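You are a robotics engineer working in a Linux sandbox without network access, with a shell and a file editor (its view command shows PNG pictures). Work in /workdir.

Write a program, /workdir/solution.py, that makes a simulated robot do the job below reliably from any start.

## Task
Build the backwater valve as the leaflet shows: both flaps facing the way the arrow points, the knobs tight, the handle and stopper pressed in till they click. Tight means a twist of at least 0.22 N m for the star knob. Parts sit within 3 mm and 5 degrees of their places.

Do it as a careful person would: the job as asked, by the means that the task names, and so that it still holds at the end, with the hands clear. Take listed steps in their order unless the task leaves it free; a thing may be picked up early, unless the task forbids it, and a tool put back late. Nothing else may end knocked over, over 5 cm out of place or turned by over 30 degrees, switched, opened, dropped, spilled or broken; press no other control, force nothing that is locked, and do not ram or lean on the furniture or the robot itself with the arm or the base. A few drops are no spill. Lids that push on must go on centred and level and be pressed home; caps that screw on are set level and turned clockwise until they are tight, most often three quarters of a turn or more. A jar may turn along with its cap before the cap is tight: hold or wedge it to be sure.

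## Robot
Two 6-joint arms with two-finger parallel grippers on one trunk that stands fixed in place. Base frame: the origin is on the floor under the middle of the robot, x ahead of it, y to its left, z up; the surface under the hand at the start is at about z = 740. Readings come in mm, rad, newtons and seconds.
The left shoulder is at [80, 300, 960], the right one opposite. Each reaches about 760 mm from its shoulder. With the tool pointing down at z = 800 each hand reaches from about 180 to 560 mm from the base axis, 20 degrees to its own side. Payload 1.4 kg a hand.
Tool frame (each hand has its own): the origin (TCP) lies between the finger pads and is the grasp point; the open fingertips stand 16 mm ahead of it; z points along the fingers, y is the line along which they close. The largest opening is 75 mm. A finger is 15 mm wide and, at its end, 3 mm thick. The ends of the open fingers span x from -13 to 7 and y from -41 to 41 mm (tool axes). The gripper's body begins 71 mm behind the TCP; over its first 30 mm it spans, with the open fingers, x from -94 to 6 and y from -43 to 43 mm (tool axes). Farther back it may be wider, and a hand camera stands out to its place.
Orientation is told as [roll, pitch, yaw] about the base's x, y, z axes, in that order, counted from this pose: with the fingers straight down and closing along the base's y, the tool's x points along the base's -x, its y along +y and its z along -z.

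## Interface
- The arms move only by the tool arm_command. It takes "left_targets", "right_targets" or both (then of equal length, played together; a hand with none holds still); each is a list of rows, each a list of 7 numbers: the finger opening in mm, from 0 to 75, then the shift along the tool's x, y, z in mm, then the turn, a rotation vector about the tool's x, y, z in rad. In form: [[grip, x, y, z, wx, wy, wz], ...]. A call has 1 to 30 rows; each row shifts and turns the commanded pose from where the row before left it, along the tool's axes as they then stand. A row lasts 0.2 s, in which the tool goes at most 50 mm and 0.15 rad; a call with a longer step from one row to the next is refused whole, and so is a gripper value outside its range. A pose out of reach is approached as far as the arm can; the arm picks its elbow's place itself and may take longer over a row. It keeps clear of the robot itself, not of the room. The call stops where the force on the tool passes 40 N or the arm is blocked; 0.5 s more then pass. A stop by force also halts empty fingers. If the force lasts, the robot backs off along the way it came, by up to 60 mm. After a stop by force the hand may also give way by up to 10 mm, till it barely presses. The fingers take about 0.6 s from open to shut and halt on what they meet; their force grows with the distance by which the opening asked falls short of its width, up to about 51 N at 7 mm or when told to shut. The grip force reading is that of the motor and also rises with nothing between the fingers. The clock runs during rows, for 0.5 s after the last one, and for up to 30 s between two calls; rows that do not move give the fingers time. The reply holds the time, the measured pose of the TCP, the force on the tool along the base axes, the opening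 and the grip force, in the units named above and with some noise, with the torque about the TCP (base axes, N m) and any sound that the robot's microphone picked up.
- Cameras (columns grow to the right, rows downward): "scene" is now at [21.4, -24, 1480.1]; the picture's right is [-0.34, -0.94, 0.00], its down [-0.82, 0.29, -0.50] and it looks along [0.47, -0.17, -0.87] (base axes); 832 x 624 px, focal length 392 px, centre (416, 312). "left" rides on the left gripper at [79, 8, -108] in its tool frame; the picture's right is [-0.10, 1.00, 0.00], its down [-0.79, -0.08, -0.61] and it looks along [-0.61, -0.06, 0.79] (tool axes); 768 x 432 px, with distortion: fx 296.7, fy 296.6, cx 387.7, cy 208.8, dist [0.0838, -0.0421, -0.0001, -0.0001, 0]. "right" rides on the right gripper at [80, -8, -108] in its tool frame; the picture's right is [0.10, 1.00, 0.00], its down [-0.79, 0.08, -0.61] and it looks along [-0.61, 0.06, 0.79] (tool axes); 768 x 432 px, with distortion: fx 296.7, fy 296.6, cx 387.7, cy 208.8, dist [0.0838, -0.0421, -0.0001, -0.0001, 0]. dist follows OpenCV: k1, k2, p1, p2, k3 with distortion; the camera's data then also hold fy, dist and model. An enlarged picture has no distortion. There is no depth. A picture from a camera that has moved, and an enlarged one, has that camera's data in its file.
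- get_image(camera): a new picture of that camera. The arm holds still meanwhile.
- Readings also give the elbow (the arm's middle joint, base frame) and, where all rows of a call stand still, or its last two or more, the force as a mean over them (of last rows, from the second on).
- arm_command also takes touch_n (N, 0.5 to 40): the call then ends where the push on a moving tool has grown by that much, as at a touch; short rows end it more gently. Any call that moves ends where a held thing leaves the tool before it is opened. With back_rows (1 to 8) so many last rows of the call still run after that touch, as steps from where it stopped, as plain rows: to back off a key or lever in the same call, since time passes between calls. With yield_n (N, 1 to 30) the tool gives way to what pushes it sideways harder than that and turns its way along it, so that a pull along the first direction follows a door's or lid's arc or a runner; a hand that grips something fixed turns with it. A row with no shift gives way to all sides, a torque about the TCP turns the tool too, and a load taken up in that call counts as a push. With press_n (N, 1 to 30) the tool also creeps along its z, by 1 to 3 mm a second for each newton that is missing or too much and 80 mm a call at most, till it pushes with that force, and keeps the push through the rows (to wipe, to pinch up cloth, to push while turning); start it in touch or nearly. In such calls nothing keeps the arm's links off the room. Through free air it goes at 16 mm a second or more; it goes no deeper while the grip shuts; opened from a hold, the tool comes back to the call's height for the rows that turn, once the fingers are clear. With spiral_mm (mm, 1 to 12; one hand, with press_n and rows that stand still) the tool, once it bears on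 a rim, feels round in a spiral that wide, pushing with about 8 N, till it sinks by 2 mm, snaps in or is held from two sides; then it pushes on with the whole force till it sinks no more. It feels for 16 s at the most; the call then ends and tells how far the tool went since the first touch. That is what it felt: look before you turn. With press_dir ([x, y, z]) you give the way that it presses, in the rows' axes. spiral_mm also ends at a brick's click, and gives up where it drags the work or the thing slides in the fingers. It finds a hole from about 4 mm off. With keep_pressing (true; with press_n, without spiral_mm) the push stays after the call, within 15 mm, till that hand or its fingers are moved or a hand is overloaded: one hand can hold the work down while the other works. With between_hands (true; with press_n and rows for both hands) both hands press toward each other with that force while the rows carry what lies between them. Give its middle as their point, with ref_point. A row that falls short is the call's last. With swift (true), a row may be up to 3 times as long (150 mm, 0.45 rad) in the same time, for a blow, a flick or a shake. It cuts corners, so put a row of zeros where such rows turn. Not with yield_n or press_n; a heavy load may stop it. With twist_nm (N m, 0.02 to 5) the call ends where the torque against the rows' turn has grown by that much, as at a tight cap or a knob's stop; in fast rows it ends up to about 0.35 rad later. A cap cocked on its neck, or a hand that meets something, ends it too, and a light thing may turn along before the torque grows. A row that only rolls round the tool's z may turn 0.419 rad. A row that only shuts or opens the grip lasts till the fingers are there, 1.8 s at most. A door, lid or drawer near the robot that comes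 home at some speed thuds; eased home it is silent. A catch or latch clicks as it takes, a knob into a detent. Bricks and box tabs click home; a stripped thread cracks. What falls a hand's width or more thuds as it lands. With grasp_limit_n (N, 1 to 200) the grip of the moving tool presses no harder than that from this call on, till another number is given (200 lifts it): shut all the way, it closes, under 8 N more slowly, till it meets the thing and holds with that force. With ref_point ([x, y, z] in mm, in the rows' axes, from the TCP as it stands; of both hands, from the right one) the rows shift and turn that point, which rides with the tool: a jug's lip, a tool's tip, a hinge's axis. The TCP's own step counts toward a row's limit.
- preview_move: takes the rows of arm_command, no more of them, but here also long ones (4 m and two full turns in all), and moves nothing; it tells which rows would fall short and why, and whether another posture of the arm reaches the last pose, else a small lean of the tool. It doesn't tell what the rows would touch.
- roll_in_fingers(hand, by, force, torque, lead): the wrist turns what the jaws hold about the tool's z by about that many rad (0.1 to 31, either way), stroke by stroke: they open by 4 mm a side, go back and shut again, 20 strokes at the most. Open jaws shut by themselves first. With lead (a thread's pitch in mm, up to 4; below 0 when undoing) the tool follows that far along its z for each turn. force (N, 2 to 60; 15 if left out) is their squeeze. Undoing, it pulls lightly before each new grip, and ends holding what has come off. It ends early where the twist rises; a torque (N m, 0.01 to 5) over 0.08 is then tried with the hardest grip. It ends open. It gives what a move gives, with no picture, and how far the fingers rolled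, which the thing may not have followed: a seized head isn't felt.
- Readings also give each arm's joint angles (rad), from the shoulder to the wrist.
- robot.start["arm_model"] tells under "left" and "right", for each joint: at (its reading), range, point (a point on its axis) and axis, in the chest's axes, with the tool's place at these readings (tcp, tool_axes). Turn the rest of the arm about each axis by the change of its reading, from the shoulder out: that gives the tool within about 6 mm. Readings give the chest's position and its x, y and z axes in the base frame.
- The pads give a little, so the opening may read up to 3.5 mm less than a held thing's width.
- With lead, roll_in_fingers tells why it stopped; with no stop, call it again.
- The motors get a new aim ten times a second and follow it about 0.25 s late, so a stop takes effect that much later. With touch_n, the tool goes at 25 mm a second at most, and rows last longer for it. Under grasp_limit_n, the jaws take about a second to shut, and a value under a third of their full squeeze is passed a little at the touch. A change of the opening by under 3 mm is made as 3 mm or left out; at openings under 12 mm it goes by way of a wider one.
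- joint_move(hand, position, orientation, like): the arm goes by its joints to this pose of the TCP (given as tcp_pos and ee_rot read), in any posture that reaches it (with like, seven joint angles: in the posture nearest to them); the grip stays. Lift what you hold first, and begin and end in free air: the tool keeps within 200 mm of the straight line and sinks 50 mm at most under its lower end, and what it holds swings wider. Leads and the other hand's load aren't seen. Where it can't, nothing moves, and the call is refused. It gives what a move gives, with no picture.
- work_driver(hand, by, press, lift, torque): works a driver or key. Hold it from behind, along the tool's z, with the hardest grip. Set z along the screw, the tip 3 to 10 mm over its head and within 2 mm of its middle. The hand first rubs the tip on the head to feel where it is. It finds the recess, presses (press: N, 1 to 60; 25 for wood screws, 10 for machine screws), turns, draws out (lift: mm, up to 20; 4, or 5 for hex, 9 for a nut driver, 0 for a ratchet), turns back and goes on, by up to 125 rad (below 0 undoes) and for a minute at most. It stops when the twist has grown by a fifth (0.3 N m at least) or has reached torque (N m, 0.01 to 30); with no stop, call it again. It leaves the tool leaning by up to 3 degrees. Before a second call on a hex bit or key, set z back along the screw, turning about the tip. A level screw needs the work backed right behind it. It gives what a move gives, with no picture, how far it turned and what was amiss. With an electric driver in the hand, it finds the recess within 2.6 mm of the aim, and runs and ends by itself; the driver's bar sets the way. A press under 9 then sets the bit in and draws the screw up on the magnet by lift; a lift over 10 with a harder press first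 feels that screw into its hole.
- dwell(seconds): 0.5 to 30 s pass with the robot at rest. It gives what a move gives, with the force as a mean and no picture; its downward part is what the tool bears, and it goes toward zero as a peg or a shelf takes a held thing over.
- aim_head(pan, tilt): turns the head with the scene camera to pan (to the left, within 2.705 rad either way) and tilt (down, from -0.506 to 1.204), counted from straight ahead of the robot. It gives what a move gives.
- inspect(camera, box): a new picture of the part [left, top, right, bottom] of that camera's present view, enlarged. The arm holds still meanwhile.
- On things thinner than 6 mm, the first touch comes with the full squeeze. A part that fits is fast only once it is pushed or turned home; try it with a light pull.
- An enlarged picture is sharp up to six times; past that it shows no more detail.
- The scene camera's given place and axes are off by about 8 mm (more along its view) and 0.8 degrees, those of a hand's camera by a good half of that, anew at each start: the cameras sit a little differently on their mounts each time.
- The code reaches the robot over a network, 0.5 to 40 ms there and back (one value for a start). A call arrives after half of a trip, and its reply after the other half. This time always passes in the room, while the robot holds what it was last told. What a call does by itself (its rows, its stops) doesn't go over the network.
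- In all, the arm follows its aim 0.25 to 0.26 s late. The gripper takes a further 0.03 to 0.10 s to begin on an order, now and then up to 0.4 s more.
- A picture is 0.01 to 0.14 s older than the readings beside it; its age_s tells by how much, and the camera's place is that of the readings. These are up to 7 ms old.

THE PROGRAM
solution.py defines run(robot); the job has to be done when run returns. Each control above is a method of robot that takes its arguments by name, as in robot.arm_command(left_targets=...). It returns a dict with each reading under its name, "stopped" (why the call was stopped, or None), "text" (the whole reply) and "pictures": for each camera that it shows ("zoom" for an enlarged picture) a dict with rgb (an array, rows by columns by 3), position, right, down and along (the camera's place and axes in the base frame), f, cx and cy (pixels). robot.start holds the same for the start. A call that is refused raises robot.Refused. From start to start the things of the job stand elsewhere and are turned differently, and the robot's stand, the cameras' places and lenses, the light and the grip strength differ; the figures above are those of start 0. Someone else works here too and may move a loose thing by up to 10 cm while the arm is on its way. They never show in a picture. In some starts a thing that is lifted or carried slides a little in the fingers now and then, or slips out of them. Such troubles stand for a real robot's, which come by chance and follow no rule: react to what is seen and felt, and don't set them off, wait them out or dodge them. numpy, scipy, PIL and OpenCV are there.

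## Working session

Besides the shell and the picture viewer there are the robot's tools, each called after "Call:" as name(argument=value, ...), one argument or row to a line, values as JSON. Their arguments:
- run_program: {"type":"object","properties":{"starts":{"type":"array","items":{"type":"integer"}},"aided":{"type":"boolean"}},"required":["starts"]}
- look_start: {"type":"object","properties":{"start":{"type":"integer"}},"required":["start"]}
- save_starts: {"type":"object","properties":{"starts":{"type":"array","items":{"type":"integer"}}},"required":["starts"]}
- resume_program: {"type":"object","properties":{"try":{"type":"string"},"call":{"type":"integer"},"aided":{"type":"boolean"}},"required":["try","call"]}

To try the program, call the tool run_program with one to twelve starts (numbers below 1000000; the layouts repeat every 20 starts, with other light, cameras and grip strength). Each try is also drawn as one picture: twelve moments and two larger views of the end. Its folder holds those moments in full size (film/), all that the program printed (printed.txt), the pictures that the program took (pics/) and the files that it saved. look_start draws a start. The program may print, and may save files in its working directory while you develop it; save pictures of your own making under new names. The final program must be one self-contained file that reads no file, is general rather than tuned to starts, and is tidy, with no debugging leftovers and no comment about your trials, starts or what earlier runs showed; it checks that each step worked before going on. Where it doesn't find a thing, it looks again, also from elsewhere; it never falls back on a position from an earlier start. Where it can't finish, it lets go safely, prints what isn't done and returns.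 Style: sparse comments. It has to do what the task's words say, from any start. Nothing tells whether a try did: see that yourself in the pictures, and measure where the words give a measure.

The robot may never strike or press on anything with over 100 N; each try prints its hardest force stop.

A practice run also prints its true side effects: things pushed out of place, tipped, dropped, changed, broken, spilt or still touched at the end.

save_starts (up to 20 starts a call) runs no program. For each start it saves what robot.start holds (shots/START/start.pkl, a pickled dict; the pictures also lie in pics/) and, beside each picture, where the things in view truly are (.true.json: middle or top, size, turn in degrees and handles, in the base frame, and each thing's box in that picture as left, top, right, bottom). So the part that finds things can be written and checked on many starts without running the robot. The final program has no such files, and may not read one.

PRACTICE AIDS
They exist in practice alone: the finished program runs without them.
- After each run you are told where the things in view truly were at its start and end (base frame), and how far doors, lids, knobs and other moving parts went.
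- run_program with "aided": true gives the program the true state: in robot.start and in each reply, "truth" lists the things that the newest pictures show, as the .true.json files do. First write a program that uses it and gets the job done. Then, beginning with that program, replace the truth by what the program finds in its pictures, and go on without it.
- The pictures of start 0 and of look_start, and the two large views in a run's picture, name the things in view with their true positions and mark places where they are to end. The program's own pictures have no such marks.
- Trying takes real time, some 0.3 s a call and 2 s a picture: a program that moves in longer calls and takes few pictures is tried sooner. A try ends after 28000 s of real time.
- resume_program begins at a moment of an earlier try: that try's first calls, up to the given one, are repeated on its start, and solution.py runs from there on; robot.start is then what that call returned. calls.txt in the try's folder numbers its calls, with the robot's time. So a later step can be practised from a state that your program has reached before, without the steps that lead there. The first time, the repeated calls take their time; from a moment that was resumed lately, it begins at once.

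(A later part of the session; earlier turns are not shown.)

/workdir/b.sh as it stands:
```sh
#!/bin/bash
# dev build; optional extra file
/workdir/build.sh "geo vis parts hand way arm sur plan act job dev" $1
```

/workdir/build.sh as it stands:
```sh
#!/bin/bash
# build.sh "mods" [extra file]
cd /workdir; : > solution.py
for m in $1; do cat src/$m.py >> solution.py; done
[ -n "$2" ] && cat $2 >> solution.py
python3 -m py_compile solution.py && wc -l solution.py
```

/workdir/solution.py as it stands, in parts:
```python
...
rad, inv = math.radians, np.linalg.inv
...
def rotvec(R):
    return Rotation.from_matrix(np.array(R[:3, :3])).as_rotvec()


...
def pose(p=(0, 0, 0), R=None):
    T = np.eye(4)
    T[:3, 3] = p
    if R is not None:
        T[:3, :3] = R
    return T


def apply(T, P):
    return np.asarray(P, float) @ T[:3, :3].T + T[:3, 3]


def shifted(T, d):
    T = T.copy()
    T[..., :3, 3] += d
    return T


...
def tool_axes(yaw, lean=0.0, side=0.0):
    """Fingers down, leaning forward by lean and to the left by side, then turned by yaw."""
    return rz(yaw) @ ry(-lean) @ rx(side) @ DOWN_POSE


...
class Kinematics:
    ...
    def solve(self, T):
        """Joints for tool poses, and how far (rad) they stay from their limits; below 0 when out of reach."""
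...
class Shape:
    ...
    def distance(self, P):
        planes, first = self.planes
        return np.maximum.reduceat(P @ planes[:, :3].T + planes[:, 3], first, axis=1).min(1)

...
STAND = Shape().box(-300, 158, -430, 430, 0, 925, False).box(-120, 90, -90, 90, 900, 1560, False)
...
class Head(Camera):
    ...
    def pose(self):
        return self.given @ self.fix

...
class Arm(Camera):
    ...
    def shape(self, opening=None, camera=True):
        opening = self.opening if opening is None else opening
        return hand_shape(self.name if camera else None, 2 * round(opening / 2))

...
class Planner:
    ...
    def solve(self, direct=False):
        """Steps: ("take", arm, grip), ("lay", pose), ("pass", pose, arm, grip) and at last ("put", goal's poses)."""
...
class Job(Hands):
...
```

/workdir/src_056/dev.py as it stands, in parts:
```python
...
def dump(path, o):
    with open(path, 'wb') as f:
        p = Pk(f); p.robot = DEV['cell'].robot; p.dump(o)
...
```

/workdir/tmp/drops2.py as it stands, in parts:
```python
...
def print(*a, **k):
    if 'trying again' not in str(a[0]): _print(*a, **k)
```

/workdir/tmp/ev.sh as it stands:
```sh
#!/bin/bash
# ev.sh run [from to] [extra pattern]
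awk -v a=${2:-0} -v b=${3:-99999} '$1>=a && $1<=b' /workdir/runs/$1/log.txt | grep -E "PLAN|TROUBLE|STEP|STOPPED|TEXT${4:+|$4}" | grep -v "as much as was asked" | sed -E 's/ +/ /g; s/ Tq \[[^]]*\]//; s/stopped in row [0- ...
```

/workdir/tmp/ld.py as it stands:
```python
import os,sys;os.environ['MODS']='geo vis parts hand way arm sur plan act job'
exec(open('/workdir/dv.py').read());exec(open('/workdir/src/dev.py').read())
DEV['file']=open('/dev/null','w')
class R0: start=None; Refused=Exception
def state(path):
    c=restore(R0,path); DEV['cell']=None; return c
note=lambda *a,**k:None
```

```bash
cd /workdir; time python3 tmp/q6.py 2>&1 | cut -c1-220; W=230 tmp/ev.sh 057_start215 660 800 | head -60
```

```text
057_start215
  524 ok    r tcp [ 294. -314.  764.] z [ 0.22 -0.3  -0.93] hand 31 [ 107.  -21. -122.] links 64 [ 266. -298. 1006.   44.] q [0.05 0.2  2.62 0.15 0.32 0.9 ]
  687 BLOCK r tcp [ 215. -340.  779.] z [-0.06 -0.11 -0.99] hand 10 [ 10.  52. -60.] links 49 [ 251. -282. 1011.   44.] q [ 0.14  0.14  2.67  0.47  0.1  -1.  ]
  708 BLOCK r tcp [ 221. -353.  782.] z [-0.01 -0.11 -0.99] hand 11 [ 10.  52. -60.] links 32 [ 226. -291.  978.   36.] q [ 0.11  0.03  2.76  0.42  0.11 -1.45]
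  733 BLOCK r tcp [ 215. -342.  777.] z [-0.06 -0.11 -0.99] hand 10 [ 10.  52. -60.] links 48 [ 250. -284. 1010.   44.] q [ 0.13  0.14  2.67  0.45  0.1  -1.02]
  757 BLOCK r tcp [ 214. -342.  778.] z [-0.07 -0.11 -0.99] hand 10 [ 10.  52. -60.] links 50 [ 252. -284. 1010.   44.] q [ 0.13  0.15  2.66  0.47  0.1  -1.  ]
  781 BLOCK r tcp [ 214. -341.  779.] z [-0.07 -0.11 -0.99] hand 9 [ 10.  52. -60.] links 50 [ 252. -282. 1011.   44.] q [ 0.14  0.14  2.67  0.47  0.1  -1.  ]
  806 BLOCK r tcp [ 215. -342.  777.] z [-0.07 -0.11 -0.99] hand 10 [ 10.  52. -60.] links 50 [ 252. -283. 1009.   44.] q [ 0.13  0.15  2.67  0.46  0.1  -1.01]
  830 BLOCK r tcp [ 215. -340.  782.] z [-0.07 -0.12 -0.99] hand 10 [ 10.  52. -60.] links 50 [ 252. -280. 1014.   44.] q [ 0.15  0.13  2.66  0.49  0.11 -0.99]
  855 BLOCK r tcp [ 215. -341.  781.] z [-0.07 -0.11 -0.99] hand 10 [ 10.  52. -60.] links 51 [ 253. -283. 1013.   44.] q [ 0.14  0.13  2.66  0.48  0.1  -1.  ]
  878 BLOCK r tcp [ 215. -341.  779.] z [-0.06 -0.11 -0.99] hand 9 [ 10.  52. -60.] links 49 [ 251. -283. 1011.   44.] q [ 0.14  0.13  2.67  0.47  0.1  -1.  ]
  902 BLOCK r tcp [ 215. -343.  779.] z [-0.06 -0.11 -0.99] hand 9 [ 10.  52. -60.] links 49 [ 251. -284. 1011.   44.] q [ 0.13  0.13  2.67  0.46  0.11 -1.01]
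  926 BLOCK r tcp [ 215. -341.  778.] z [-0.06 -0.11 -0.99] hand 10 [ 10.  52. -60.] links 50 [ 252. -282. 1010.   44.] q [ 0.14  0.14  2.67  0.46  0.1  -1.  ]
  950 BLOCK r tcp [ 215. -341.  779.] z [-0.06 -0.11 -0.99] hand 10 [ 10.  52. -60.] links 49 [ 251. -282. 1011.   44.] q [ 0.14  0.14  2.67  0.46  0.1  -1.  ]
036_start73
  476 ok    l tcp [232. 379. 763.] z [ 0.06  0.71 -0.7 ] hand 16 [ 10.  52. -80.] links 19 [221. 293. 984.  44.] q [-0.04  0.18  2.85  0.06 -0.82 -1.55]
025_start15
  350 ok    r tcp [ 285. -309.  763.] z [ 0.29 -0.4  -0.87] hand 18 [ 107.  -21. -122.] links 38 [ 240. -275. 1001.   44.] q [0.15 0.19 2.68 0.06 0.45 0.96]
  454 ok    l tcp [ 210. -330.  770.] z [-0.43 -0.67 -0.6 ] hand 4 [-94. -52. -60.] links 25 [ 167.   37. 1004.   52.] q [-1.21  1.41  0.54  0.5   0.7   0.71]
  580 ok    r tcp [ 229. -265.  762.] z [ 0.01 -0.02 -1.  ] hand 11 [ 107.  -21. -122.] links 41 [ 243. -302. 1004.   44.] q [0.01 0.17 2.68 0.32 0.02 1.15]
  699 ok    r tcp [ 247. -318.  758.] z [-0.3  -0.53 -0.79] hand 58 [ 6. 28. 16.] links 98 [ 240. -228. 1149.   52.] q [ 0.38  0.78  2.12  0.83  0.39 -0.61]
032_start53
  189 ok    r tcp [495.  76. 940.] z [ 0.39  0.59 -0.71] hand 223 [ -44.   32. -205.] links 53 [ 195. -184. 1177.   52.] q [ 0.71  0.61  1.35  0.38 -0.19 -0.72]
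  531 ok    l tcp [224. 385. 763.] z [ 0.05  0.8  -0.59] hand 9 [ 10.  52. -80.] links 25 [227. 276. 970.  44.] q [-0.18  0.3   2.8   0.17 -0.96 -1.78]
  706 ok    l tcp [260. 352. 763.] z [ 0.15  0.7  -0.7 ] hand 38 [ 10.  52. -80.] links 41 [243. 266. 984.  44.] q [-0.22  0.25  2.72  0.16 -0.82 -1.61]
  864 ok    l tcp [328. 156. 765.] z [ 0.02 -0.   -1.  ] hand 58 [ 107.   21. -122.] links 96 [ 207.  238. 1185.   52.] q [-0.45  0.55  2.05  0.51 -0.03 -0.66]
055_start115
  431 ok    r tcp [ 280. -300.  765.] z [ 0.29 -0.4  -0.87] hand 14 [ 107.  -21. -122.] links 34 [ 236. -267. 1003.   44.] q [0.15 0.18 2.68 0.08 0.45 0.98]
  594 ok    r tcp [ 202. -327.  767.] z [-0.39 -0.32 -0.86] hand 15 [ 6. 28. 16.] links 104 [ 304. -248. 1055.   42.] q [ 0.18  0.61  2.29  0.77  0.24 -0.49]
  785 ok    r tcp [ 226. -257.  761.] z [ 0.01 -0.01 -1.  ] hand 8 [ 107.  -21. -122.] links 38 [ 240. -295. 1001.   44.] q [0.   0.19 2.67 0.32 0.01 1.16]
048_start95
  403 ok    r tcp [ 278. -303.  763.] z [ 0.29 -0.4  -0.87] hand 12 [ 107.  -21. -122.] links 33 [ 235. -270. 1001.   44.] q [0.15 0.19 2.68 0.06 0.45 0.97]
  564 ok    r tcp [ 199. -332.  768.] z [-0.39 -0.32 -0.86] hand 13 [ 6. 28. 16.] links 101 [ 301. -253. 1057.   42.] q [ 0.17  0.61  2.29  0.76  0.25 -0.51]
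  741 ok    r tcp [ 225. -258.  762.] z [ 0.01 -0.01 -1.  ] hand 6 [ 107.  -21. -122.] links 38 [ 240. -296. 1002.   44.] q [0.01 0.19 2.67 0.32 0.01 1.15]
055_start113
  448 ok    l tcp [227. 380. 764.] z [ 0.06  0.79 -0.6 ] hand 12 [ 10.  52. -80.] links 25 [227. 273. 972.  44.] q [-0.18  0.28  2.81  0.15 -0.95 -1.74]
055_start107
  945 ok    l tcp [368. 155. 758.] z [ 0.45  0.39 -0.8 ] hand 63 [ -60.  -28. -205.] links 44 [ 186.  159. 1163.   52.] q [-0.83  0.71  2.18  0.27 -0.62  1.53]
 662 1234s STOPPED the torque grew by the amount asked
 665 1237s STOPPED the torque grew by the amount asked
 678 1261s === STEP knob 3
 680 1261s PLAN knob 3 0.6: (take right w37([4,1,9] 8)) put <-97.0,-77.0,18.0 y36 t0>
 688 1283s TEXT right hand out of reach, approached as far as the arm can: row 3 (row 3: the arm would meet the robot's body; short by 4.0 mm and 0.0 rad)
 689 1284s TEXT right hand out of reach, approached as far as the arm can: row 1 (row 1: the arm would meet the robot's body; short by 17.0 mm and 0.0 rad)
 690 1285s TEXT right hand out of reach, approached as far as the arm can: row 1 (row 1: the arm would meet the robot's body; short by 11.0 mm and 0.0 rad)
 691 1286s TEXT right hand out of reach, approached as far as the arm can: row 1 (row 1: the arm would meet the robot's body; short by 12.0 mm and 0.0 rad)
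 692 1286s TEXT right hand out of reach, approached as far as the arm can: row 1 (row 1: the arm would meet the robot's body; short by 12.0 mm and 0.0 rad)
 693 1287s TROUBLE in grab : the right hand met something
 693 1287s TROUBLE in take : the right hand met something
 693 1287s TROUBLE in put : the right hand met something
 701 1302s PLAN knob 3 0.8: (take right w37([2,4,9] 8)) put <-97.0,-77.0,18.0 y12 t0>
 709 1324s TEXT right hand out of reach, approached as far as the arm can: row 2 (row 2: the arm would meet the robot's body; short by 3.0 mm and 0.0 rad)
 710 1324s TEXT right hand out of reach, approached as far as the arm can: row 1 (row 1: the arm would meet the robot's body; short by 21.0 mm and 0.017 rad)
 711 1325s TEXT right hand out of reach, approached as far as the arm can: row 1 (row 1: the arm would meet the robot's body; short by 14.0 mm and 0.0 rad)
 712 1326s TEXT right hand out of reach, approached as far as the arm can: row 1 (row 1: the arm would meet the robot's body; short by 14.0 mm and 0.0 rad)
 713 1327s TEXT right hand out of reach, approached as far as the arm can: row 1 (row 1: the arm would meet the robot's body; short by 14.0 mm and 0.0 rad)
 714 1328s TROUBLE in grab : the right hand met something
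 714 1328s TROUBLE in take : the right hand met something
 714 1328s TROUBLE in put : the right hand met something
 726 1342s PLAN knob 3 0.6: (take right w37([4,1,9] 8)) put <-97.0,-77.0,18.0 y36 t0>
 734 1375s TEXT right hand out of reach, approached as far as the arm can: row 4 (row 4: the arm would meet the robot's body; short by 4.0 mm and 0.0 rad)
 735 1376s TEXT right hand out of reach, approached as far as the arm can: row 1 (row 1: the arm would meet the robot's body; short by 15.0 mm and 0.017 rad)
 736 1376s TEXT right hand out of reach, approached as far as the arm can: row 1 (row 1: the arm would meet the robot's body; short by 10.0 mm and 0.0 rad)
 737 1377s TEXT right hand out of reach, approached as far as the arm can: row 1 (row 1: the arm would meet the robot's body; short by 10.0 mm and 0.0 rad)
 738 1378s TEXT right hand out of reach, approached as far as the arm can: row 1 (row 1: the arm would meet the robot's body; short by 10.0 mm and 0.0 rad)
 739 1379s TROUBLE in grab : the right hand met something
 739 1379s TROUBLE in take : the right hand met something
 739 1379s TROUBLE in put : the right hand met something
 750 1394s PLAN knob 3 0.6: (take right w37([4,1,9] 8)) put <-97.0,-77.0,18.0 y36 t0>
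 758 1429s TEXT right hand out of reach, approached as far as the arm can: row 4 (row 4: the arm would meet the robot's body; short by 3.0 mm and 0.0 rad)
 759 1430s TEXT right hand out of reach, approached as far as the arm can: row 1 (row 1: the arm would meet the robot's body; short by 14.0 mm and 0.017 rad)
 760 1431s TEXT right hand out of reach, approached as far as the arm can: row 1 (row 1: the arm would meet the robot's body; short by 11.0 mm and 0.017 rad)
 761 1432s TEXT right hand out of reach, approached as far as the arm can: row 1 (row 1: the arm would meet the robot's body; short by 11.0 mm and 0.017 rad)
 762 1432s TEXT right hand out of reach, approached as far as the arm can: row 1 (row 1: the arm would meet the robot's body; short by 10.0 mm and 0.017 rad)
 763 1433s TROUBLE in grab : the right hand met something
 763 1433s TROUBLE in take : the right hand met something
 763 1433s TROUBLE in put : the right hand met something
 774 1447s PLAN knob 3 0.6: (take right w37([4,1,9] 8)) put <-97.0,-77.0,18.0 y36 t0>
 782 1480s TEXT right hand out of reach, approached as far as the arm can: row 3 (row 3: the arm would meet the robot's body; short by 3.0 mm and 0.0 rad)
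 783 1481s TEXT right hand out of reach, approached as far as the arm can: row 1 (row 1: the arm would meet the robot's body; short by 16.0 mm and 0.017 rad)
 784 1482s TEXT right hand out of reach, approached as far as the arm can: row 1 (row 1: the arm would meet the robot's body; short by 11.0 mm and 0.017 rad)
 785 1482s TEXT right hand out of reach, approached as far as the arm can: row 1 (row 1: the arm would meet the robot's body; short by 12.0 mm and 0.017 rad)
 786 1483s TEXT right hand out of reach, approached as far as the arm can: row 1 (row 1: the arm would meet the robot's body; short by 11.0 mm and 0.017 rad)
 787 1484s TROUBLE in grab : the right hand met something
 787 1484s TROUBLE in take : the right hand met something
 787 1484s TROUBLE in put : the right hand met something
 799 1500s PLAN knob 3 0.6: (take right w37([4,1,9] 8)) put <-97.0,-77.0,18.0 y36 t0>
real	0m7.081s
user	0m6.262s
sys	0m0.701s
```

```bash
cd /workdir; grep -E "PLAN knob 3" runs/057_start215/log.txt | cut -c1-150; ls runs/057_start215/state_*; grep -n "missed" src/*.py; grep -n "def scan" -A48 src/sur.py
```

```text
 680  1261s   PLAN knob 3 0.6 cpu 4.7: (take right w37([4,1,9] 8)) put <-97.0,-77.0,18.0 y36 t0>
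 701  1302s   PLAN knob 3 0.8 cpu 4.7: (take right w37([2,4,9] 8)) put <-97.0,-77.0,18.0 y12 t0>
 726  1342s   PLAN knob 3 0.6 cpu 4.8: (take right w37([4,1,9] 8)) put <-97.0,-77.0,18.0 y36 t0>
 750  1394s   PLAN knob 3 0.6 cpu 5.0: (take right w37([4,1,9] 8)) put <-97.0,-77.0,18.0 y36 t0>
 774  1447s   PLAN knob 3 0.6 cpu 4.6: (take right w37([4,1,9] 8)) put <-97.0,-77.0,18.0 y36 t0>
 799  1500s   PLAN knob 3 0.6 cpu 5.1: (take right w37([4,1,9] 8)) put <-97.0,-77.0,18.0 y36 t0>
 823  1551s   PLAN knob 3 0.6 cpu 4.9: (take right w37([4,1,9] 8)) put <-97.0,-77.0,18.0 y36 t0>
 847  1604s   PLAN knob 3 0.6 cpu 4.8: (take right w37([4,1,9] 8)) put <-97.0,-77.0,18.0 y36 t0>
 872  1656s   PLAN knob 3 0.6 cpu 4.7: (take right w37([4,1,9] 8)) put <-97.0,-77.0,18.0 y36 t0>
 895  1705s   PLAN knob 3 0.6 cpu 4.7: (take right w37([4,1,9] 8)) put <-97.0,-77.0,18.0 y36 t0>
 920  1760s   PLAN knob 3 0.6 cpu 4.9: (take right w37([4,1,9] 8)) put <-97.0,-77.0,18.0 y36 t0>
 943  1810s   PLAN knob 3 0.6 cpu 4.5: (take right w37([4,1,9] 8)) put <-97.0,-77.0,18.0 y36 t0>
runs/057_start215/state_115.pkl
runs/057_start215/state_159.pkl
runs/057_start215/state_234.pkl
runs/057_start215/state_279.pkl
runs/057_start215/state_327.pkl
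runs/057_start215/state_497.pkl
runs/057_start215/state_677.pkl
src/act.py:191:        thing.missed.append((arm, grip))
src/act.py:201:                thing.missed *= not moved
src/act.py:206:        thing.missed.clear()
src/arm.py:25:        self.view, self.home, self.missed = None, None, []
src/dev.py:176:        job = restore(robot, path); [setattr(t, 'missed', []) for t in job.things.values()]; [setattr(a, 'askew', False) for a in job.arms]; job.done += list(skip)
src/plan.py:180:        for arm, grip in thing.missed:
171:    def scan(self, camera, doubted=()):
172-        """Looks for whatever is missing with this camera, from where it is."""
173-        view, barren = camera.look(), []
174-        self.review(view, doubted)
175-        new_gate = self.missing(GATES)
176-        for name in (name for name in self.missing() if not any(SORTS[name] is sort for sort in barren)):
177-            view.blocks = self.blocks(camera.name)
178-            thing = self.before and name in NEEDED and self.rummage(name, camera, view) or self.find(name, camera, view)
179-            if thing:
180-                self.things[name] = thing
181-            else:
182-                barren.append(SORTS[name])
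183-        if new_gate and all(name in self.things and self.things[name].view for name in GATES):
184-            self.tell_gates_apart()
185-        self.add_stands()
186-        view.blocks = self.blocks(camera.name)
187-        self.unseen = self.unseen[~padded(view, 12).sees(self.unseen) | ~view.inside(view.project(self.unseen), 20)]
188-        for thing in self.things.values():
189-            self.unseen = self.unseen[thing.shape.distance(apply(inv(thing.T), self.unseen)) > 15]
190-
191-    def tell_gates_apart(self):
192-        """Judges each gate again, with the other known to stand in the way; the lighter one is the steel one."""
193-        gates, found = [self.things[name] for name in GATES], []
194-        for gate, other in (gates, gates[::-1]):
195-            view = gate.view.without(*GATES)
196-            view.blocks[other.name] = (GATE, other.T, 0.5)
197-            T = right_way_round(GATE_SORT, Fit(gate.T), view).T
198-            found.append((brightness(apply(T, GATE.cloud), view), T, gate.view))
199-        for gate, (_, T, view) in zip(gates, sorted(found, key=lambda f: -f[0])):
200-            gate.T, gate.view = T, view
201-
202-    def add_stands(self):
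203-        """The rack and the gasket's rest are known by what stands in them."""
204-        gates = self.racked()
205-        if len(gates) == 2:
206-            self.things["rack"] = Thing("rack", RACK, pose((*(gates[0].T + gates[1].T)[:2, 3] / 2, TABLE), rz(yaw_of(gates[0].T))))
207-        if self.stands("gasket", 16):
208-            self.things["rest"] = Thing("rest", REST, shifted(self.things["gasket"].T, -16 * UP))
209-
210-    def forget_views(self):
211-        T, half = self.top
212-        cells = apply(T, [(x, y, 12) for x, y in itertools.product(*(np.arange(25 - h, h - 20, 25) for h in half))])
213-        self.unseen = cells[np.min([np.linalg.norm((cells - arm.kin.base)[:, :2], axis=1) for arm in self.arms], 0) < 780]
214-
215-    def uncover(self):
216-        """Swings an arm, high up, out of the head's way to what it has not seen; tells whether that was worth it."""
217-        def gain(arm, q):
218-            view = self.head.sight()
219-            view.blocks.update(arm.blocks(q))
```

```bash
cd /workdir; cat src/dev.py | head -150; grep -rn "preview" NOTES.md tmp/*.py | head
```

```text
# ================================================================ DEV ONLY
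import pickle, os, sys, time, traceback, resource
deg = math.degrees
np.set_printoptions(precision=2, suppress=True, linewidth=220)
DEV = dict(calls=0, depth=0, t0=time.time(), cpu=time.process_time(), sim=0, cell=None, truth={}, text='', file=None, pics=0)
def log(*a):
    if DEV['file'] is None: DEV['file'] = open('log.txt', 'a')
    print(f"{DEV['calls']:4d} {DEV['sim']:5.0f}s", '  ' * DEV['depth'] + ' '.join(str(x) for x in a), file=DEV['file'], flush=True)
def fmt(x): return np.r_[x[:3], np.degrees(x[3:])]
def name_of(o): return next((n for n, v in globals().items() if v is o), 'shape')
def local(T):
    c = DEV['cell']
    return T if c is None or c.body is None else inv(c.body.T) @ T
def brief(o):
    if isinstance(o, (Thing, Camera)): return o.name
    if isinstance(o, np.ndarray) and o.shape == (4, 4):
        T = local(o); return f"<{T[0,3]:.1f},{T[1,3]:.1f},{T[2,3]:.1f} y{deg(yaw_of(T)):.0f} t{deg(tilt_of(T)):.0f}>"
    if isinstance(o, np.ndarray): return str(o.round(2)) if o.size < 8 else '[..]'
    if type(o).__name__ == 'Grip': return f"w{o.width:.0f}({np.round(apply(o.T,(0,0,14))).astype(int).tolist()} {deg(math.acos(max(-1, min(1, -o.T[2,2])))):.0f})".replace(', ', ',')
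    if type(o).__name__ == 'Sort': return name_of(o.shape)
    if isinstance(o, Fit): return f"fit{o.support:.2f}/{o.count}"
    if isinstance(o, (float, np.floating)): return f'{o:.2f}'
    if isinstance(o, (list, tuple)): return '(' + ' '.join(map(brief, o[:8])) + ')'
    if isinstance(o, (str, int, bool, np.bool_, np.integer)) or o is None: return str(o)[:90]
    return '.'
def overlay(name, view, items, sp=4):
    im = view.rgb.copy()
    for k, (s, T) in enumerate(items):
        if s.lines:
            for u, v in view.edges_of(s, T, sp)[1]: im[int(round(v)), int(round(u))] = [(0, 255, 0), (0, 255, 255), (255, 0, 255)][k % 3]
    cv2.imwrite(f"{name}.jpg", im[..., ::-1], [cv2.IMWRITE_JPEG_QUALITY, 90])
class Pk(pickle.Pickler):
    def persistent_id(s, o):
        if o is s.robot: return 'robot'
        if isinstance(o, (Shape, type)) or type(o).__name__ == 'Sort':
            for n, v in globals().items():
                if v is o: return n
class Un(pickle.Unpickler):
    def persistent_load(s, n): return s.robot if n == 'robot' else globals()[n]
def dump(path, o):
    with open(path, 'wb') as f:
        p = Pk(f); p.robot = DEV['cell'].robot; p.dump(o)
def checkpoint(tag):
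    keep, DEV['cell'].before = DEV['cell'].before, None; dump(f"state_{DEV['calls']}.pkl", DEV['cell']); DEV['cell'].before = keep; log(f"=== CHECKPOINT {tag} real {time.time() - DEV['t0']:.0f}s cpu {time.process_time() - DEV['cpu']:.0f}s pics {DEV['pics']} rss {resource.getrusage(resource.RUSAGE_SELF).ru_maxrss // 1024} MB")
def restore(robot, path):
    u = Un(open(path, 'rb')); u.robot = robot; DEV['cell'] = u.load(); DEV['calls'] = int(path.split('_')[-1][:-4])
    return DEV['cell']
def noted(path):
    u = Un(open(path, 'rb')); u.robot = None; d = u.load(); v = d['view']; rgb = cv2.imdecode(v.rgb, 1)
    d['view'] = View(dict(rgb=rgb, f=v.f, cx=v.c[0] + .5, cy=v.c[1] + .5), v.T); d['view'].blocks = v.blocks; d['view'].free = d['view'].free & (rgb.max(2) > 0)
    return d
def note(tag, view, shape, fit, **kw):
    overlay(f"o{DEV['calls']:04d}_{tag}", view, [(shape, fit.T)])
    v = copy.copy(view); v.tone = v.free = None; v.maps = {}; v.rgb = cv2.imencode('.png', view.rgb)[1]
    dump(f"n{DEV['calls']:04d}_{tag}.pkl", dict(view=v, shape=shape, fit=fit, **kw))
def traced(cls, name, after=None, quiet=False):
    if cls is None or not hasattr(cls, name): return
    inner = getattr(cls, name)
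    def outer(self, *a, **kw):
        head = f"{getattr(self, 'name', '')[:1].upper()} {name} {' '.join(map(brief, a))} {' '.join(k + '=' + brief(v) for k, v in kw.items())}".strip()
        if not quiet: log(head)
        DEV['depth'] += 1; t = time.process_time()
        try: r = inner(self, *a, **kw)
        except Trouble as e:
            log('TROUBLE in', name, ':', e); raise
        finally: DEV['depth'] -= 1
        t = time.process_time() - t
        if quiet or r is not None or after: log(head if quiet else '`' + name, '->', brief(r), after(self, r, *a) if after else '', f'cpu {t:.1f}' if t > 1.5 else '')
        return r
    setattr(cls, name, outer)
def status(arm, *_):
    return f"| at {apply(local(arm.place()), (0, 0, 0)).round(1)} lag {(arm.read[:3, 3] - arm.aim[:3, 3]).round(1)} open {arm.opening} F {arm.force.round(0)}"
_best = Planner.best
def dev_best(self):
    r = _best(self); self.total = r[0]; return r
Planner.best = dev_best
_twist = Arm.twist_about
def dev_twist(self, p):
    t = _twist(self, p); log(f'TWIST {t:.2f} open {self.opening} yaw {deg(yaw_of(local(self.place()))):.1f} F {self.force.round(0)} Tq {self.torque}'); return t
Arm.twist_about = dev_twist
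_call = Cell.call
def dev_call(self, tool, **kw):
    DEV['calls'] += 1; DEV['cell'] = self; DEV['pics'] += tool in ('inspect', 'get_image')
    robot = self.robot
    class Spy:
        Refused = robot.Refused
        def __getattr__(s, n):
            def f(**k):
                r = getattr(robot, n)(**k); DEV['sim'] = r.get('time_s', DEV['sim']); DEV['text'] = r['text']
                t = r.get('truth') or []
                if t: DEV['truth'] = t.get('things', []) if isinstance(t, dict) else t
                if r.get('stopped'): log('   STOPPED', r['stopped'][:200])
                for line in r['text'].split('\n'):
                    if any(w in line.lower() for w in ('heard', 'out of reach', 'fell short', 'left the')): log('   TEXT', line[:200])
                return r
            return f
    self.robot = Spy()
    try: return _call(self, tool, **kw)
    finally: self.robot = robot
Cell.call = dev_call
_find_edges = find_edges
def find_edges(shape, T, views, loose, centre=None, *a, **kw):
    fit = _find_edges(shape, T, views, loose, centre, *a, **kw)
    tag = sys._getframe(1).f_code.co_name
    if DEV['cell'] is not None and tag not in ('tumble', '<listcomp>') or DEV['cell'] is not None and sys._getframe(2).f_code.co_name != 'tumble' and tag != 'tumble':
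        log(f"~ {tag} {name_of(shape)} sup {fit.support:.2f} n {fit.count} moved", fmt(twist_between(T, fit.T, fit.centre)).round(1))
        note(tag + '_' + name_of(shape), views[0], shape, fit, prior=T, loose=loose)
    return fit
_round = right_way_round
def right_way_round(sort, fit, view):
    f = _round(sort, fit, view)
    log(f"~ way {name_of(sort.shape)} sup {f.support:.2f} n {f.count} share", np.round(view.share(sort.shape, f.T, view.colour(sort.colour)), 2), brief(f.T))
    note('way_' + name_of(sort.shape), view, sort.shape, f)
    return f
def true_check(c):
    for t in c.things.values():
        if t.name in SORTS: log('  thing', t.name, brief(t.T), t.middle().round(1), f'yaw {deg(yaw_of(t.T)):.1f}', getattr(t, 'tone', ''))
    log('  body', c.body.T[:3, 3].round(1), f'{deg(yaw_of(c.body.T)):.2f}')
for n in ('travel', 'glide', 'settle', 'fingers'): traced(Arm, n, status, True)
for n in ('guesses',): traced(Bench, n, None, True)
for n in ('confirm', 'rummage', 'scan', 'uncover', 'peer', 'search', 'stow', 'find_body', 'review'): traced(Bench, n)
traced(Bench, 'calibrate', lambda c, r, arm: f"errors {np.degrees(arm.errors[:6]).round(1)} {arm.errors[18:21].round(1)} n {len(arm.sightings)}")
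traced(Bench, 'survey', lambda c, r: (true_check(c), checkpoint('survey')) and '')
for n in ('grab', 'take', 'lay', 'hand_over', 'line_up', 'put', 'leave', 'clear_off', 'post_watcher', 'locate', 'examine', 'screw', 'press', 'work_in', 'lower', 'start_thread', 'set_down', 'hold_in_place', 'recover', 'give_up', 'fetch', 'look_on_lid', 'fit_strokes', 'check_swing', 'move_aside', 'drag', 'straighten', 'pressing_pose'): traced(globals().get('Job'), n)
traced(globals().get('Job'), 'spot', None, True)
def true_at(c, thing):
    """Truth against the believed middle, corrected by the survey's offset (aided runs only)."""
    key = {'steel gate': 'steel flap', 'black gate': 'black flap', 'lid': 'valve lid', 'gasket': 'lid gasket', 'stopper': 'stopper', 'handle': 'handle'}.get(thing.name, 'star knob')
    ts = [t for t in DEV['truth'] if key in t['name']]
    if not ts: return ''
    t = min(ts, key=lambda t: math.dist(t['centre'], thing.middle()))
    return f"true {t['centre']} y{t['yaw']} t{t.get('tilt')}"
traced(globals().get('Job'), 'gauge', lambda c, r, arm, lead, w: f"{brief(arm.held.T)} lead {apply(local(arm.held.T), lead).round(1).tolist()} {true_at(c, arm.held)}")
traced(globals().get('Job'), 'clasp', lambda c, r, arm, *a: status(arm), True)
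if 'Job' in globals():
    _solve = Planner.solve
    def solve(self, **kw):
        t = time.process_time()
        try: plan = _solve(self, **kw)
        except Trouble:
            log('NO PLAN', self.thing.name, brief(self.thing.T), 'pick', np.isfinite(self.rest[0]).sum(), 'put', np.isfinite(self.put.min(0)).sum()); raise
        log(f'PLAN {self.thing.name} {self.total:.1f} cpu {time.process_time() - t:.1f}:', ' '.join(brief(s) if s[0] != 'put' else 'put ' + brief(s[1][2 % len(s[1])]) for s in plan)); return plan
    Planner.solve = solve
    _persist = Job.persist
    def persist(self, step, *a, **kw):
        if a: log('=== STEP', a[0])
        r = _persist(self, step, *a, **kw)
        if a:
```

```bash
cd /workdir; awk '$1>=693 && $1<=750' runs/057_start215/log.txt | sed -E 's/ +/ /g' | cut -c1-170 | head -90; grep -n "def review" -A22 src/sur.py; sed -n 150,200p src/dev.py | cut -c1-220
```

```text
 693 1287s R glide <45.4,-190.1,-101.9 y18 t173> -> None | at [ 45.4 -189.9 -102.1] lag [ 0.1 -0.1 -0.3] open 50.4 F [-0. -0. -1.] 
 693 1287s TROUBLE in grab : the right hand met something
 693 1287s TROUBLE in take : the right hand met something
 693 1287s TROUBLE in put : the right hand met something
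 693 1287s recover
 693 1287s clear_off left
 693 1287s clear_off right
 694 1289s R glide <43.8,-190.3,-77.2 y18 t173> 40 -> None | at [ 42.4 -189.3 -77.1] lag [1.7 0.2 0.1] open 50.4 F [ 0. -2. 0.] 
 695 1290s R glide <40.9,-189.7,-52.2 y18 t173> 40 -> None | at [ 40.3 -189.1 -52.2] lag [ 0.9 -0.1 -0.1] open 50.4 F [ 0. 0. -1.] 
 696 1292s R glide <38.8,-189.6,-27.3 y18 t173> 40 -> None | at [ 37.7 -189.1 -27.9] lag [ 1.1 0.4 -0.7] open 50.4 F [0. 0. 1.] 
 697 1293s R glide <36.3,-189.8,-3.0 y18 t173> 40 -> None | at [ 36.1 -189.9 -3.9] lag [ 0. 0.2 -0.9] open 50.4 F [ 0. -0. -1.] 
 699 1302s R travel [-1.2 -0.3 1.7 1.2 0. 0. ] -> None | at [244.5 -77.3 198.9] lag [0.1 0.8 0.6] open 50.4 F [-0. -0. -0.] 
 699 1302s clear_off left
 699 1302s clear_off right
 699 1302s locate knob 3 <-97.0,-77.0,15.0 y0 t0> [1.5 1.5 6. 0.01 0.01 0.3 ]
 699 1302s scan scene (knob 3 knob 4 handle stopper block)
 700 1302s review . (knob 3 knob 4 handle stopper block)
 700 1302s ~ review KNOB sup 0.90 n 19 moved [-0.3 0.7 -0. 0. 0. 0.1]
 700 1302s ~ review KNOB sup 0.88 n 27 moved [-0.4 0. -0. 0. 0. -0.1]
 700 1302s guesses LEAFLET . -> (fit0.52/136) 
 700 1302s confirm leaflet LEAFLET scene fit0.52/136
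 701 1302s ~ way LEAFLET sup 0.41 n 652 share [1. 0.] <98.6,386.1,-150.0 y-0 t0>
 701 1302s search (lid gasket steel gate black gate knob 1 knob 2 knob 3 knob 4)
 701 1302s `locate -> knob 3 
 701 1302s put knob 3 ((0.00 (<-97.0,-77.0,40.0 y0 t0> <-97.0,-77.0,24.0 y0 t0> <-97.0,-77.0,18.0 y0 t0> <-97.0,-77.0,11.0 y0 t0> <-97.0,-77.0,11.0 y-9 t0> <-97.0,-77.0,1
 701 1302s PLAN knob 3 0.8 cpu 4.7: (take right w37([2,4,9] 8)) put <-97.0,-77.0,18.0 y12 t0>
 701 1302s take knob 3 right w37([2,4,9] 8)
 701 1302s grab knob 3 right w37([2,4,9] 8)
 702 1309s R fingers 51.33 -> None | at [244.5 -77.3 199.2] lag [0. 0. 0.3] open 50.4 F [0. 0. 1.] 
 704 1319s R travel <54.9,-162.1,-70.6 y42 t173> -> None | at [ 54.8 -161. -69.9] lag [ 0.9 -0.7 0.7] open 50.4 F [-0. 0. 0.] 
 705 1319s ~ spot KNOB sup 0.73 n 121 moved [ 0.5 0.2 -0.2 0.9 0.3 -0.1]
 705 1319s spot right knob 3 (8 8 2.50 0.01 0.01 0.10) -> <53.1,-189.0,-148.3 y-6 t2> 
 706 1322s R glide <54.7,-175.9,-102.8 y42 t174> 60 touch_n=14 -> None | at [ 56.7 -173.7 -102.1] lag [ 0.2 -2.8 0.7] open 50.4 F [ 2. -0. -0.] 
 707 1323s R settle <54.7,-175.9,-102.8 y42 t174> 1.20 -> 0.64 | at [ 54. -176.1 -102.7] lag [0.2 0.2 0. ] open 50.4 F [ 0. -0. -0.] 
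 708 1323s ~ spot KNOB sup 0.75 n 145 moved [ 0. 1.4 -0.5 0.5 0.1 0.3]
 708 1323s spot right knob 3 (8 8 2.50 0.01 0.01 0.10) -> <52.0,-190.1,-148.8 y-6 t2> 
 709 1324s TEXT right hand out of reach, approached as far as the arm can: row 2 (row 2: the arm would meet the robot's body; short by 3.0 mm and 0.0 rad)
 709 1324s R glide <53.8,-186.9,-126.2 y43 t174> 25 touch_n=14 -> None | at [ 53.3 -177.3 -108.5] lag [0. 0. 0.] open 50.4 F [-0. -0. 0.] 
 710 1324s TEXT right hand out of reach, approached as far as the arm can: row 1 (row 1: the arm would meet the robot's body; short by 21.0 mm and 0.017 rad)
 711 1325s TEXT right hand out of reach, approached as far as the arm can: row 1 (row 1: the arm would meet the robot's body; short by 14.0 mm and 0.0 rad)
 712 1326s TEXT right hand out of reach, approached as far as the arm can: row 1 (row 1: the arm would meet the robot's body; short by 14.0 mm and 0.0 rad)
 713 1327s TEXT right hand out of reach, approached as far as the arm can: row 1 (row 1: the arm would meet the robot's body; short by 14.0 mm and 0.0 rad)
 713 1327s R settle <53.8,-186.9,-126.2 y43 t174> 1.20 -> 12.94 | at [ 53.3 -177.3 -108.5] lag [ 3.7 -3. 8.8] open 50.4 F [0. 0. 1.] 
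 714 1328s R glide <54.0,-176.1,-102.7 y42 t174> -> None | at [ 53.2 -177.3 -101.9] lag [-0.3 1.4 0.8] open 50.4 F [ 0. 0. -0.] 
 714 1328s TROUBLE in grab : the right hand met something
 714 1328s TROUBLE in take : the right hand met something
 714 1328s TROUBLE in put : the right hand met something
 714 1328s recover
 714 1328s clear_off left
 714 1328s clear_off right
 715 1329s R glide <52.2,-178.1,-76.9 y42 t174> 40 -> None | at [ 52.1 -177.9 -76.8] lag [ 0.3 -0. 0.1] open 50.4 F [-1. -0. 0.] 
 716 1331s R glide <51.0,-178.7,-51.8 y42 t174> 40 -> None | at [ 51.2 -177.8 -52.1] lag [ 0.6 -0.7 -0.2] open 50.4 F [-1. -0. -0.] 
 717 1332s R glide <50.2,-178.6,-27.1 y42 t174> 40 -> None | at [ 50.4 -177.7 -27. ] lag [ 0.4 -0.7 0.1] open 50.4 F [ 0. -0. 0.] 
 718 1334s R glide <49.4,-178.5,-2.0 y42 t174> 40 -> None | at [ 49.5 -177.5 -2. ] lag [ 0.7 -0.7 0. ] open 50.4 F [-0. 0. -1.] 
 719 1335s R glide <48.5,-178.3,23.0 y42 t174> 40 -> None | at [ 48.7 -177.7 23.4] lag [ 0.3 -0.5 0.4] open 50.4 F [-0. -0. -1.] 
 721 1342s R travel [-1.2 -0.3 1.7 1.2 0. 0. ] -> None | at [245.2 -76.4 197.4] lag [ 0.2 -0.3 -0.9] open 50.4 F [ 1. -0. -1.] 
 721 1342s clear_off left
 721 1342s clear_off right
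 721 1342s locate knob 3 <-97.0,-77.0,15.0 y0 t0> [1.5 1.5 6. 0.01 0.01 0.3 ]
 721 1342s scan scene (knob 3 knob 4 handle stopper block)
 722 1342s review . (knob 3 knob 4 handle stopper block)
 722 1342s ~ review KNOB sup 0.00 n 0 moved [-0. -0. 0. -0. -0. 0.]
 722 1342s ~ review KNOB sup 0.88 n 27 moved [-0.4 0. -0. 0. 0. -0. ]
 722 1342s guesses LEAFLET . -> (fit0.52/136) 
 722 1342s confirm leaflet LEAFLET scene fit0.52/136
 723 1342s ~ way LEAFLET sup 0.41 n 652 share [1. 0.] <98.9,386.2,-150.0 y-0 t0>
 723 1342s rummage knob 3 scene .
 724 1342s ~ way KNOB sup 0.39 n 126 share [0.98 1. ] <308.0,132.6,-133.1 y-32 t90>
 725 1342s ~ way KNOB sup 0.33 n 104 share [0.95 0.93] <354.6,224.8,-133.1 y13 t90>
 726 1342s ~ way KNOB sup 0.86 n 122 share [0.9 1. ] <54.1,-188.7,-150.0 y-5 t0>
 726 1342s `rummage -> knob 3 cpu 11.7
 726 1342s search (lid gasket steel gate black gate knob 1 knob 2 knob 3 knob 4)
 726 1342s `locate -> knob 3 cpu 12.8
 726 1342s put knob 3 ((0.00 (<-97.0,-77.0,40.0 y0 t0> <-97.0,-77.0,24.0 y0 t0> <-97.0,-77.0,18.0 y0 t0> <-97.0,-77.0,11.0 y0 t0> <-97.0,-77.0,11.0 y-9 t0> <-97.0,-77.0,1
 726 1342s PLAN knob 3 0.6 cpu 4.8: (take right w37([4,1,9] 8)) put <-97.0,-77.0,18.0 y36 t0>
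 726 1342s take knob 3 right w37([4,1,9] 8)
 726 1342s grab knob 3 right w37([4,1,9] 8)
 727 1362s R fingers 51.33 -> None | at [245.4 -76.3 197.8] lag [ 0. -0.2 0.4] open 50.4 F [-1. -0. 1.] 
 729 1370s R travel <29.5,-189.5,-73.9 y19 t173> -> None | at [ 28.7 -188.5 -72.3] lag [ 1.3 -0.1 1.6] open 50.4 F [-0. -0. 1.] 
 730 1370s ~ spot KNOB sup 0.86 n 135 moved [-0.3 1.1 3. 0.2 0.3 -0.2]
 730 1370s spot right knob 3 (8 8 4 0.05 0.05 0.10) -> <53.4,-189.8,-147.0 y-5 t1> 
 731 1373s R glide <44.8,-189.9,-102.1 y19 t173> 60 touch_n=14 -> None | at [ 43.5 -190.7 -100.7] lag [0.4 1.4 1.3] open 50.4 F [-1. 0. 0.] 
 732 1374s R settle <44.8,-189.9,-102.1 y19 t173> 1.20 -> 0.98 | at [ 45.6 -189.4 -101.9] lag [-0.1 -0.4 0.1] open 50.4 F [-0. 0. 1.] 
 733 1374s ~ spot KNOB sup 0.80 n 141 moved [ 0.2 -0.3 -1.2 0.8 -0.1 -0.2]
 733 1374s spot right knob 3 (8 8 4 0.05 0.05 0.10) -> <53.4,-189.6,-148.2 y-6 t1> 
 734 1375s TEXT right hand out of reach, approached as far as the arm can: row 4 (row 4: the arm would meet the robot's body; short by 4.0 mm and 0.0 rad)
 734 1375s R glide <56.5,-189.2,-125.5 y18 t173> 25 touch_n=14 -> None | at [ 49.8 -189. -113. ] lag [0. 0. 0.] open 50.4 F [-0. 1. 0.] 
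 735 1376s TEXT right hand out of reach, approached as far as the arm can: row 1 (row 1: the arm would meet the robot's body; short by 15.0 mm and 0.017 rad)
 736 1376s TEXT right hand out of reach, approached as far as the arm can: row 1 (row 1: the arm would meet the robot's body; short by 10.0 mm and 0.0 rad)
 737 1377s TEXT right hand out of reach, approached as far as the arm can: row 1 (row 1: the arm would meet the robot's body; short by 10.0 mm and 0.0 rad)
155:    def review(self, view, names):
156-        """Forgets the things that should show in this view and don't."""
157-        for thing in [self.things[name] for name in names if name in self.things]:
158-            rest = view.without(thing.name)
159-            if padded(rest, 3).sees(apply(thing.T, thing.shape.cloud)).mean() > 0.6:
160-                fit = find_edges(thing.shape, thing.T, [rest], [4, 4, 1, 0.005, 0.005, 0.04], spacing=3)
161-                if fit.support < 0.4 or not coloured(SORTS[thing.name], fit.T, rest, 0.45):
162-                    del self.things[thing.name]
163-
164-    def find(self, name, camera, view):
165-        sort = SORTS[name]
166-        for guess in self.beside(sort, view) + self.guesses(sort, view)[:3]:
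167-            thing = self.confirm(name, sort, camera, guess)
168-            if thing:
169-                return thing
170-
171-    def scan(self, camera, doubted=()):
172-        """Looks for whatever is missing with this camera, from where it is."""
173-        view, barren = camera.look(), []
174-        self.review(view, doubted)
175-        new_gate = self.missing(GATES)
176-        for name in (name for name in self.missing() if not any(SORTS[name] is sort for sort in barren)):
177-            view.blocks = self.blocks(camera.name)
        if a:
            self.done.append(a[0]); checkpoint(a[0] + ' done'); self.done.pop()
        return r
    Job.persist = persist
    _low = Route.low_and_level
    def low_and_level(self):
        legs = _low(self)
        if not legs: log('ROUTE fallback')
        else:
            P = np.array([apply(self.arm.place(q), self.load.mean(0)) for q in legs[0]]); h = self.arm.cell.hazard(P)
            log(f'route top {P[:, 2].max():.0f} ends {P[0, 2]:.0f} {P[-1, 2]:.0f} hazard {h.mean():.1f} max {h.max():.1f}')
        return legs
    Route.low_and_level = low_and_level
    _send = Arm.send
    def send(self, aims, **kw):
        r = _send(self, aims, **kw)
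        if 'twist_nm' in kw or sys._getframe(1).f_code.co_name in ('press', 'work_in', 'drag'): log('send', {k: v for k, v in kw.items() if k != 'press_dir'}, status(self))
        return r
    Arm.send = send
    _run = run
    def run(robot):
        try: _run(robot)
        except Exception: log(traceback.format_exc()); print(traceback.format_exc()[-600:]); checkpoint('crash')
        print('calls', DEV['calls'], 'pics', DEV['pics'], 'real', round(time.time() - DEV['t0']), 'rss', resource.getrusage(resource.RUSAGE_SELF).ru_maxrss // 1024)
    def resume(robot, path, skip=()):
        global Job
        job = restore(robot, path); [setattr(t, 'missed', []) for t in job.things.values()]; [setattr(a, 'askew', False) for a in job.arms]; job.done += list(skip)
        try:
            for name, step, *arguments in job.steps():
                if name not in job.done:
                    job.before = job.head.look(); job.persist(step, name, *arguments); job.done.append(name)
            print('built')
        except Trouble as why: print('Stopped', why); job.give_up()
        except Exception: log(traceback.format_exc()); print(traceback.format_exc()[-600:]); checkpoint('crash')
def pack(view):
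    v = copy.copy(view); v.tone = v.free = None; v.maps = {}; v.rgb = cv2.imencode('.png', view.rgb)[1]; return v
def unpack(v):
    rgb = cv2.imdecode(v.rgb, 1); w = View(dict(rgb=rgb, f=v.f, cx=v.c[0] + .5, cy=v.c[1] + .5), v.T); w.blocks = v.blocks; w.free = w.free & (rgb.max(2) > 0); return w
```

```bash
cd /workdir; cat > tmp/e60.py <<'EOF'
def run(robot):
    import json
    job = Job(robot); out = []
    rng = np.random.default_rng(3)
    for arm in job.arms:
        n = 0
        while n < 170:
            R = tool_axes(rng.uniform(-math.pi, math.pi), rng.uniform(-0.3, 1.0))
            y = rng.uniform(120, 420) * (1 if arm.name == 'left' else -1) * (1 if rng.random() < 0.85 else -1)
            T = pose((300, y, rng.choice([762, 762, 790, 830])), R)
            xs = np.arange(300, 150, -1.0)
            d = np.array([STAND.distance(apply(pose((x, *T[1:3, 3]), R), arm.shape(50, False).cloud)).min() for x in xs])
            if d.min() > 0 or d[0] < 45: continue
            x0 = xs[np.argmax(d < 45)]
            A, B = pose((x0, *T[1:3, 3]), R), pose((x0 - 50, *T[1:3, 3]), R)
            if min(arm.kin.solve(A)[1], arm.kin.solve(B)[1]) < 0.05: continue
            opening = float(rng.choice([50, 50, 20, 75]))
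            poses = [arm.read, shifted(A, (60, 0, 60))] + [shifted(A, (-2.0 * k, 0, 0)) for k in range(29)]
            rows = [[opening, *map(float, (inv(a) @ b)[:3, 3]), *map(float, rotvec(inv(a) @ b))] for a, b in zip(poses, poses[1:])]
            try: text = robot.preview_move(**{arm.name + '_targets': rows})['text']
            except robot.Refused as e: text = 'REFUSED ' + str(e)
            out.append(dict(hand=arm.name, A=A.tolist(), opening=opening, text=text)); n += 1
    json.dump(out, open('probe.json', 'w'))
    for o in out[:2]: print(o['text'][:700])
EOF
./b.sh tmp/e60.py; tail -5 solution.py | cut -c1-150
```

```text
3160 solution.py
            try: text = robot.preview_move(**{arm.name + '_targets': rows})['text']
            except robot.Refused as e: text = 'REFUSED ' + str(e)
            out.append(dict(hand=arm.name, A=A.tolist(), opening=opening, text=text)); n += 1
    json.dump(out, open('probe.json', 'w'))
    for o in out[:2]: print(o['text'][:700])
```

Call:
run_program(
  starts=[215],
)

```text
start 215: the program ran to its end; ended at 17 s after 340 calls; force stops 0; side effects: none; picture: runs/058_start215/film.png
truly, at the start (base frame, mm): steel flap gate middle [653.0, -296.0, 815.0], turned 144.0 degrees; black flap gate middle [709.0, -337.0, 815.0], turned 144.0 degrees; lid gasket middle [506.0, -167.0, 757.0], turned -166.0 degrees; backwater valve lid middle [133.0, -705.0, 758.0], turned -140.0 degrees; star knob middle [522.0, -492.0, 753.0], turned -118.0 degrees; star knob middle [291.0, -312.0, 753.0], turned 1.0 degrees; star knob middle [233.0, -264.0, 753.0], turned 58.0 degrees; star knob middle [203.0, -335.0, 753.0], turned 76.0 degrees; locking handle middle [352.0, -625.0, 752.0], turned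 61.0 degrees; test stopper middle [-28.0, -609.0, 756.0], turned -125.0 degrees; lever block middle [88.0, -499.0, 757.0], turned -135.0 degrees; backwater valve leaflet middle [381.0, -843.0, 873.0], turned -143.0 degrees
truly, at the end (base frame, mm): steel flap gate middle [653.0, -296.0, 815.0], turned 144.0 degrees; black flap gate middle [709.0, -337.0, 815.0], turned 144.0 degrees; lid gasket middle [506.0, -167.0, 757.0], turned -166.0 degrees; backwater valve lid middle [133.0, -705.0, 758.0], turned -140.0 degrees; star knob middle [522.0, -492.0, 753.0], turned -118.0 degrees; star knob middle [291.0, -312.0, 753.0], turned 1.0 degrees; star knob middle [233.0, -264.0, 753.0], turned 58.0 degrees; star knob middle [203.0, -335.0, 753.0], turned 76.0 degrees; locking handle middle [352.0, -625.0, 752.0], turned 61.0 degrees; test stopper middle [-28.0, -609.0, 756.0], turned -125.0 degrees; lever block middle [88.0, -499.0, 757.0], turned -135.0 degrees; backwater valve leaflet middle [381.0, -843.0, 873.0], turned -143.0 degrees
left hand would fall short: row 2, 3, 4, 5, 6, 7, 8, 9, 10, 11, 12, 13, 14, 15, 16, 17, 18, 19, 20, 21, 22, 23, 24, 25, 26, 27, 28, 29, 30 (row 2: the arm would meet the robot's body; short by 26.0 mm and 0.0 rad; no clear posture reaches the last pose from here; it does with the tool turned by [0.105, 0.244, 0.0] rad about the base axes)
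left hand would fall short: row 2, 3, 4, 5, 6, 7, 8, 9, 10, 11, 12, 13, 14, 15, 16, 17, 18, 19, 20, 21, 22, 23, 24, 25, 26, 27, 28, 29, 30 (row 2: the arm would meet the robot's body; short by 7.0 mm and 0.0 rad; no clear posture reaches the last pose from here; it does with the tool turned by [-0.035, 0.506, -0.14] rad about the base axes)
```

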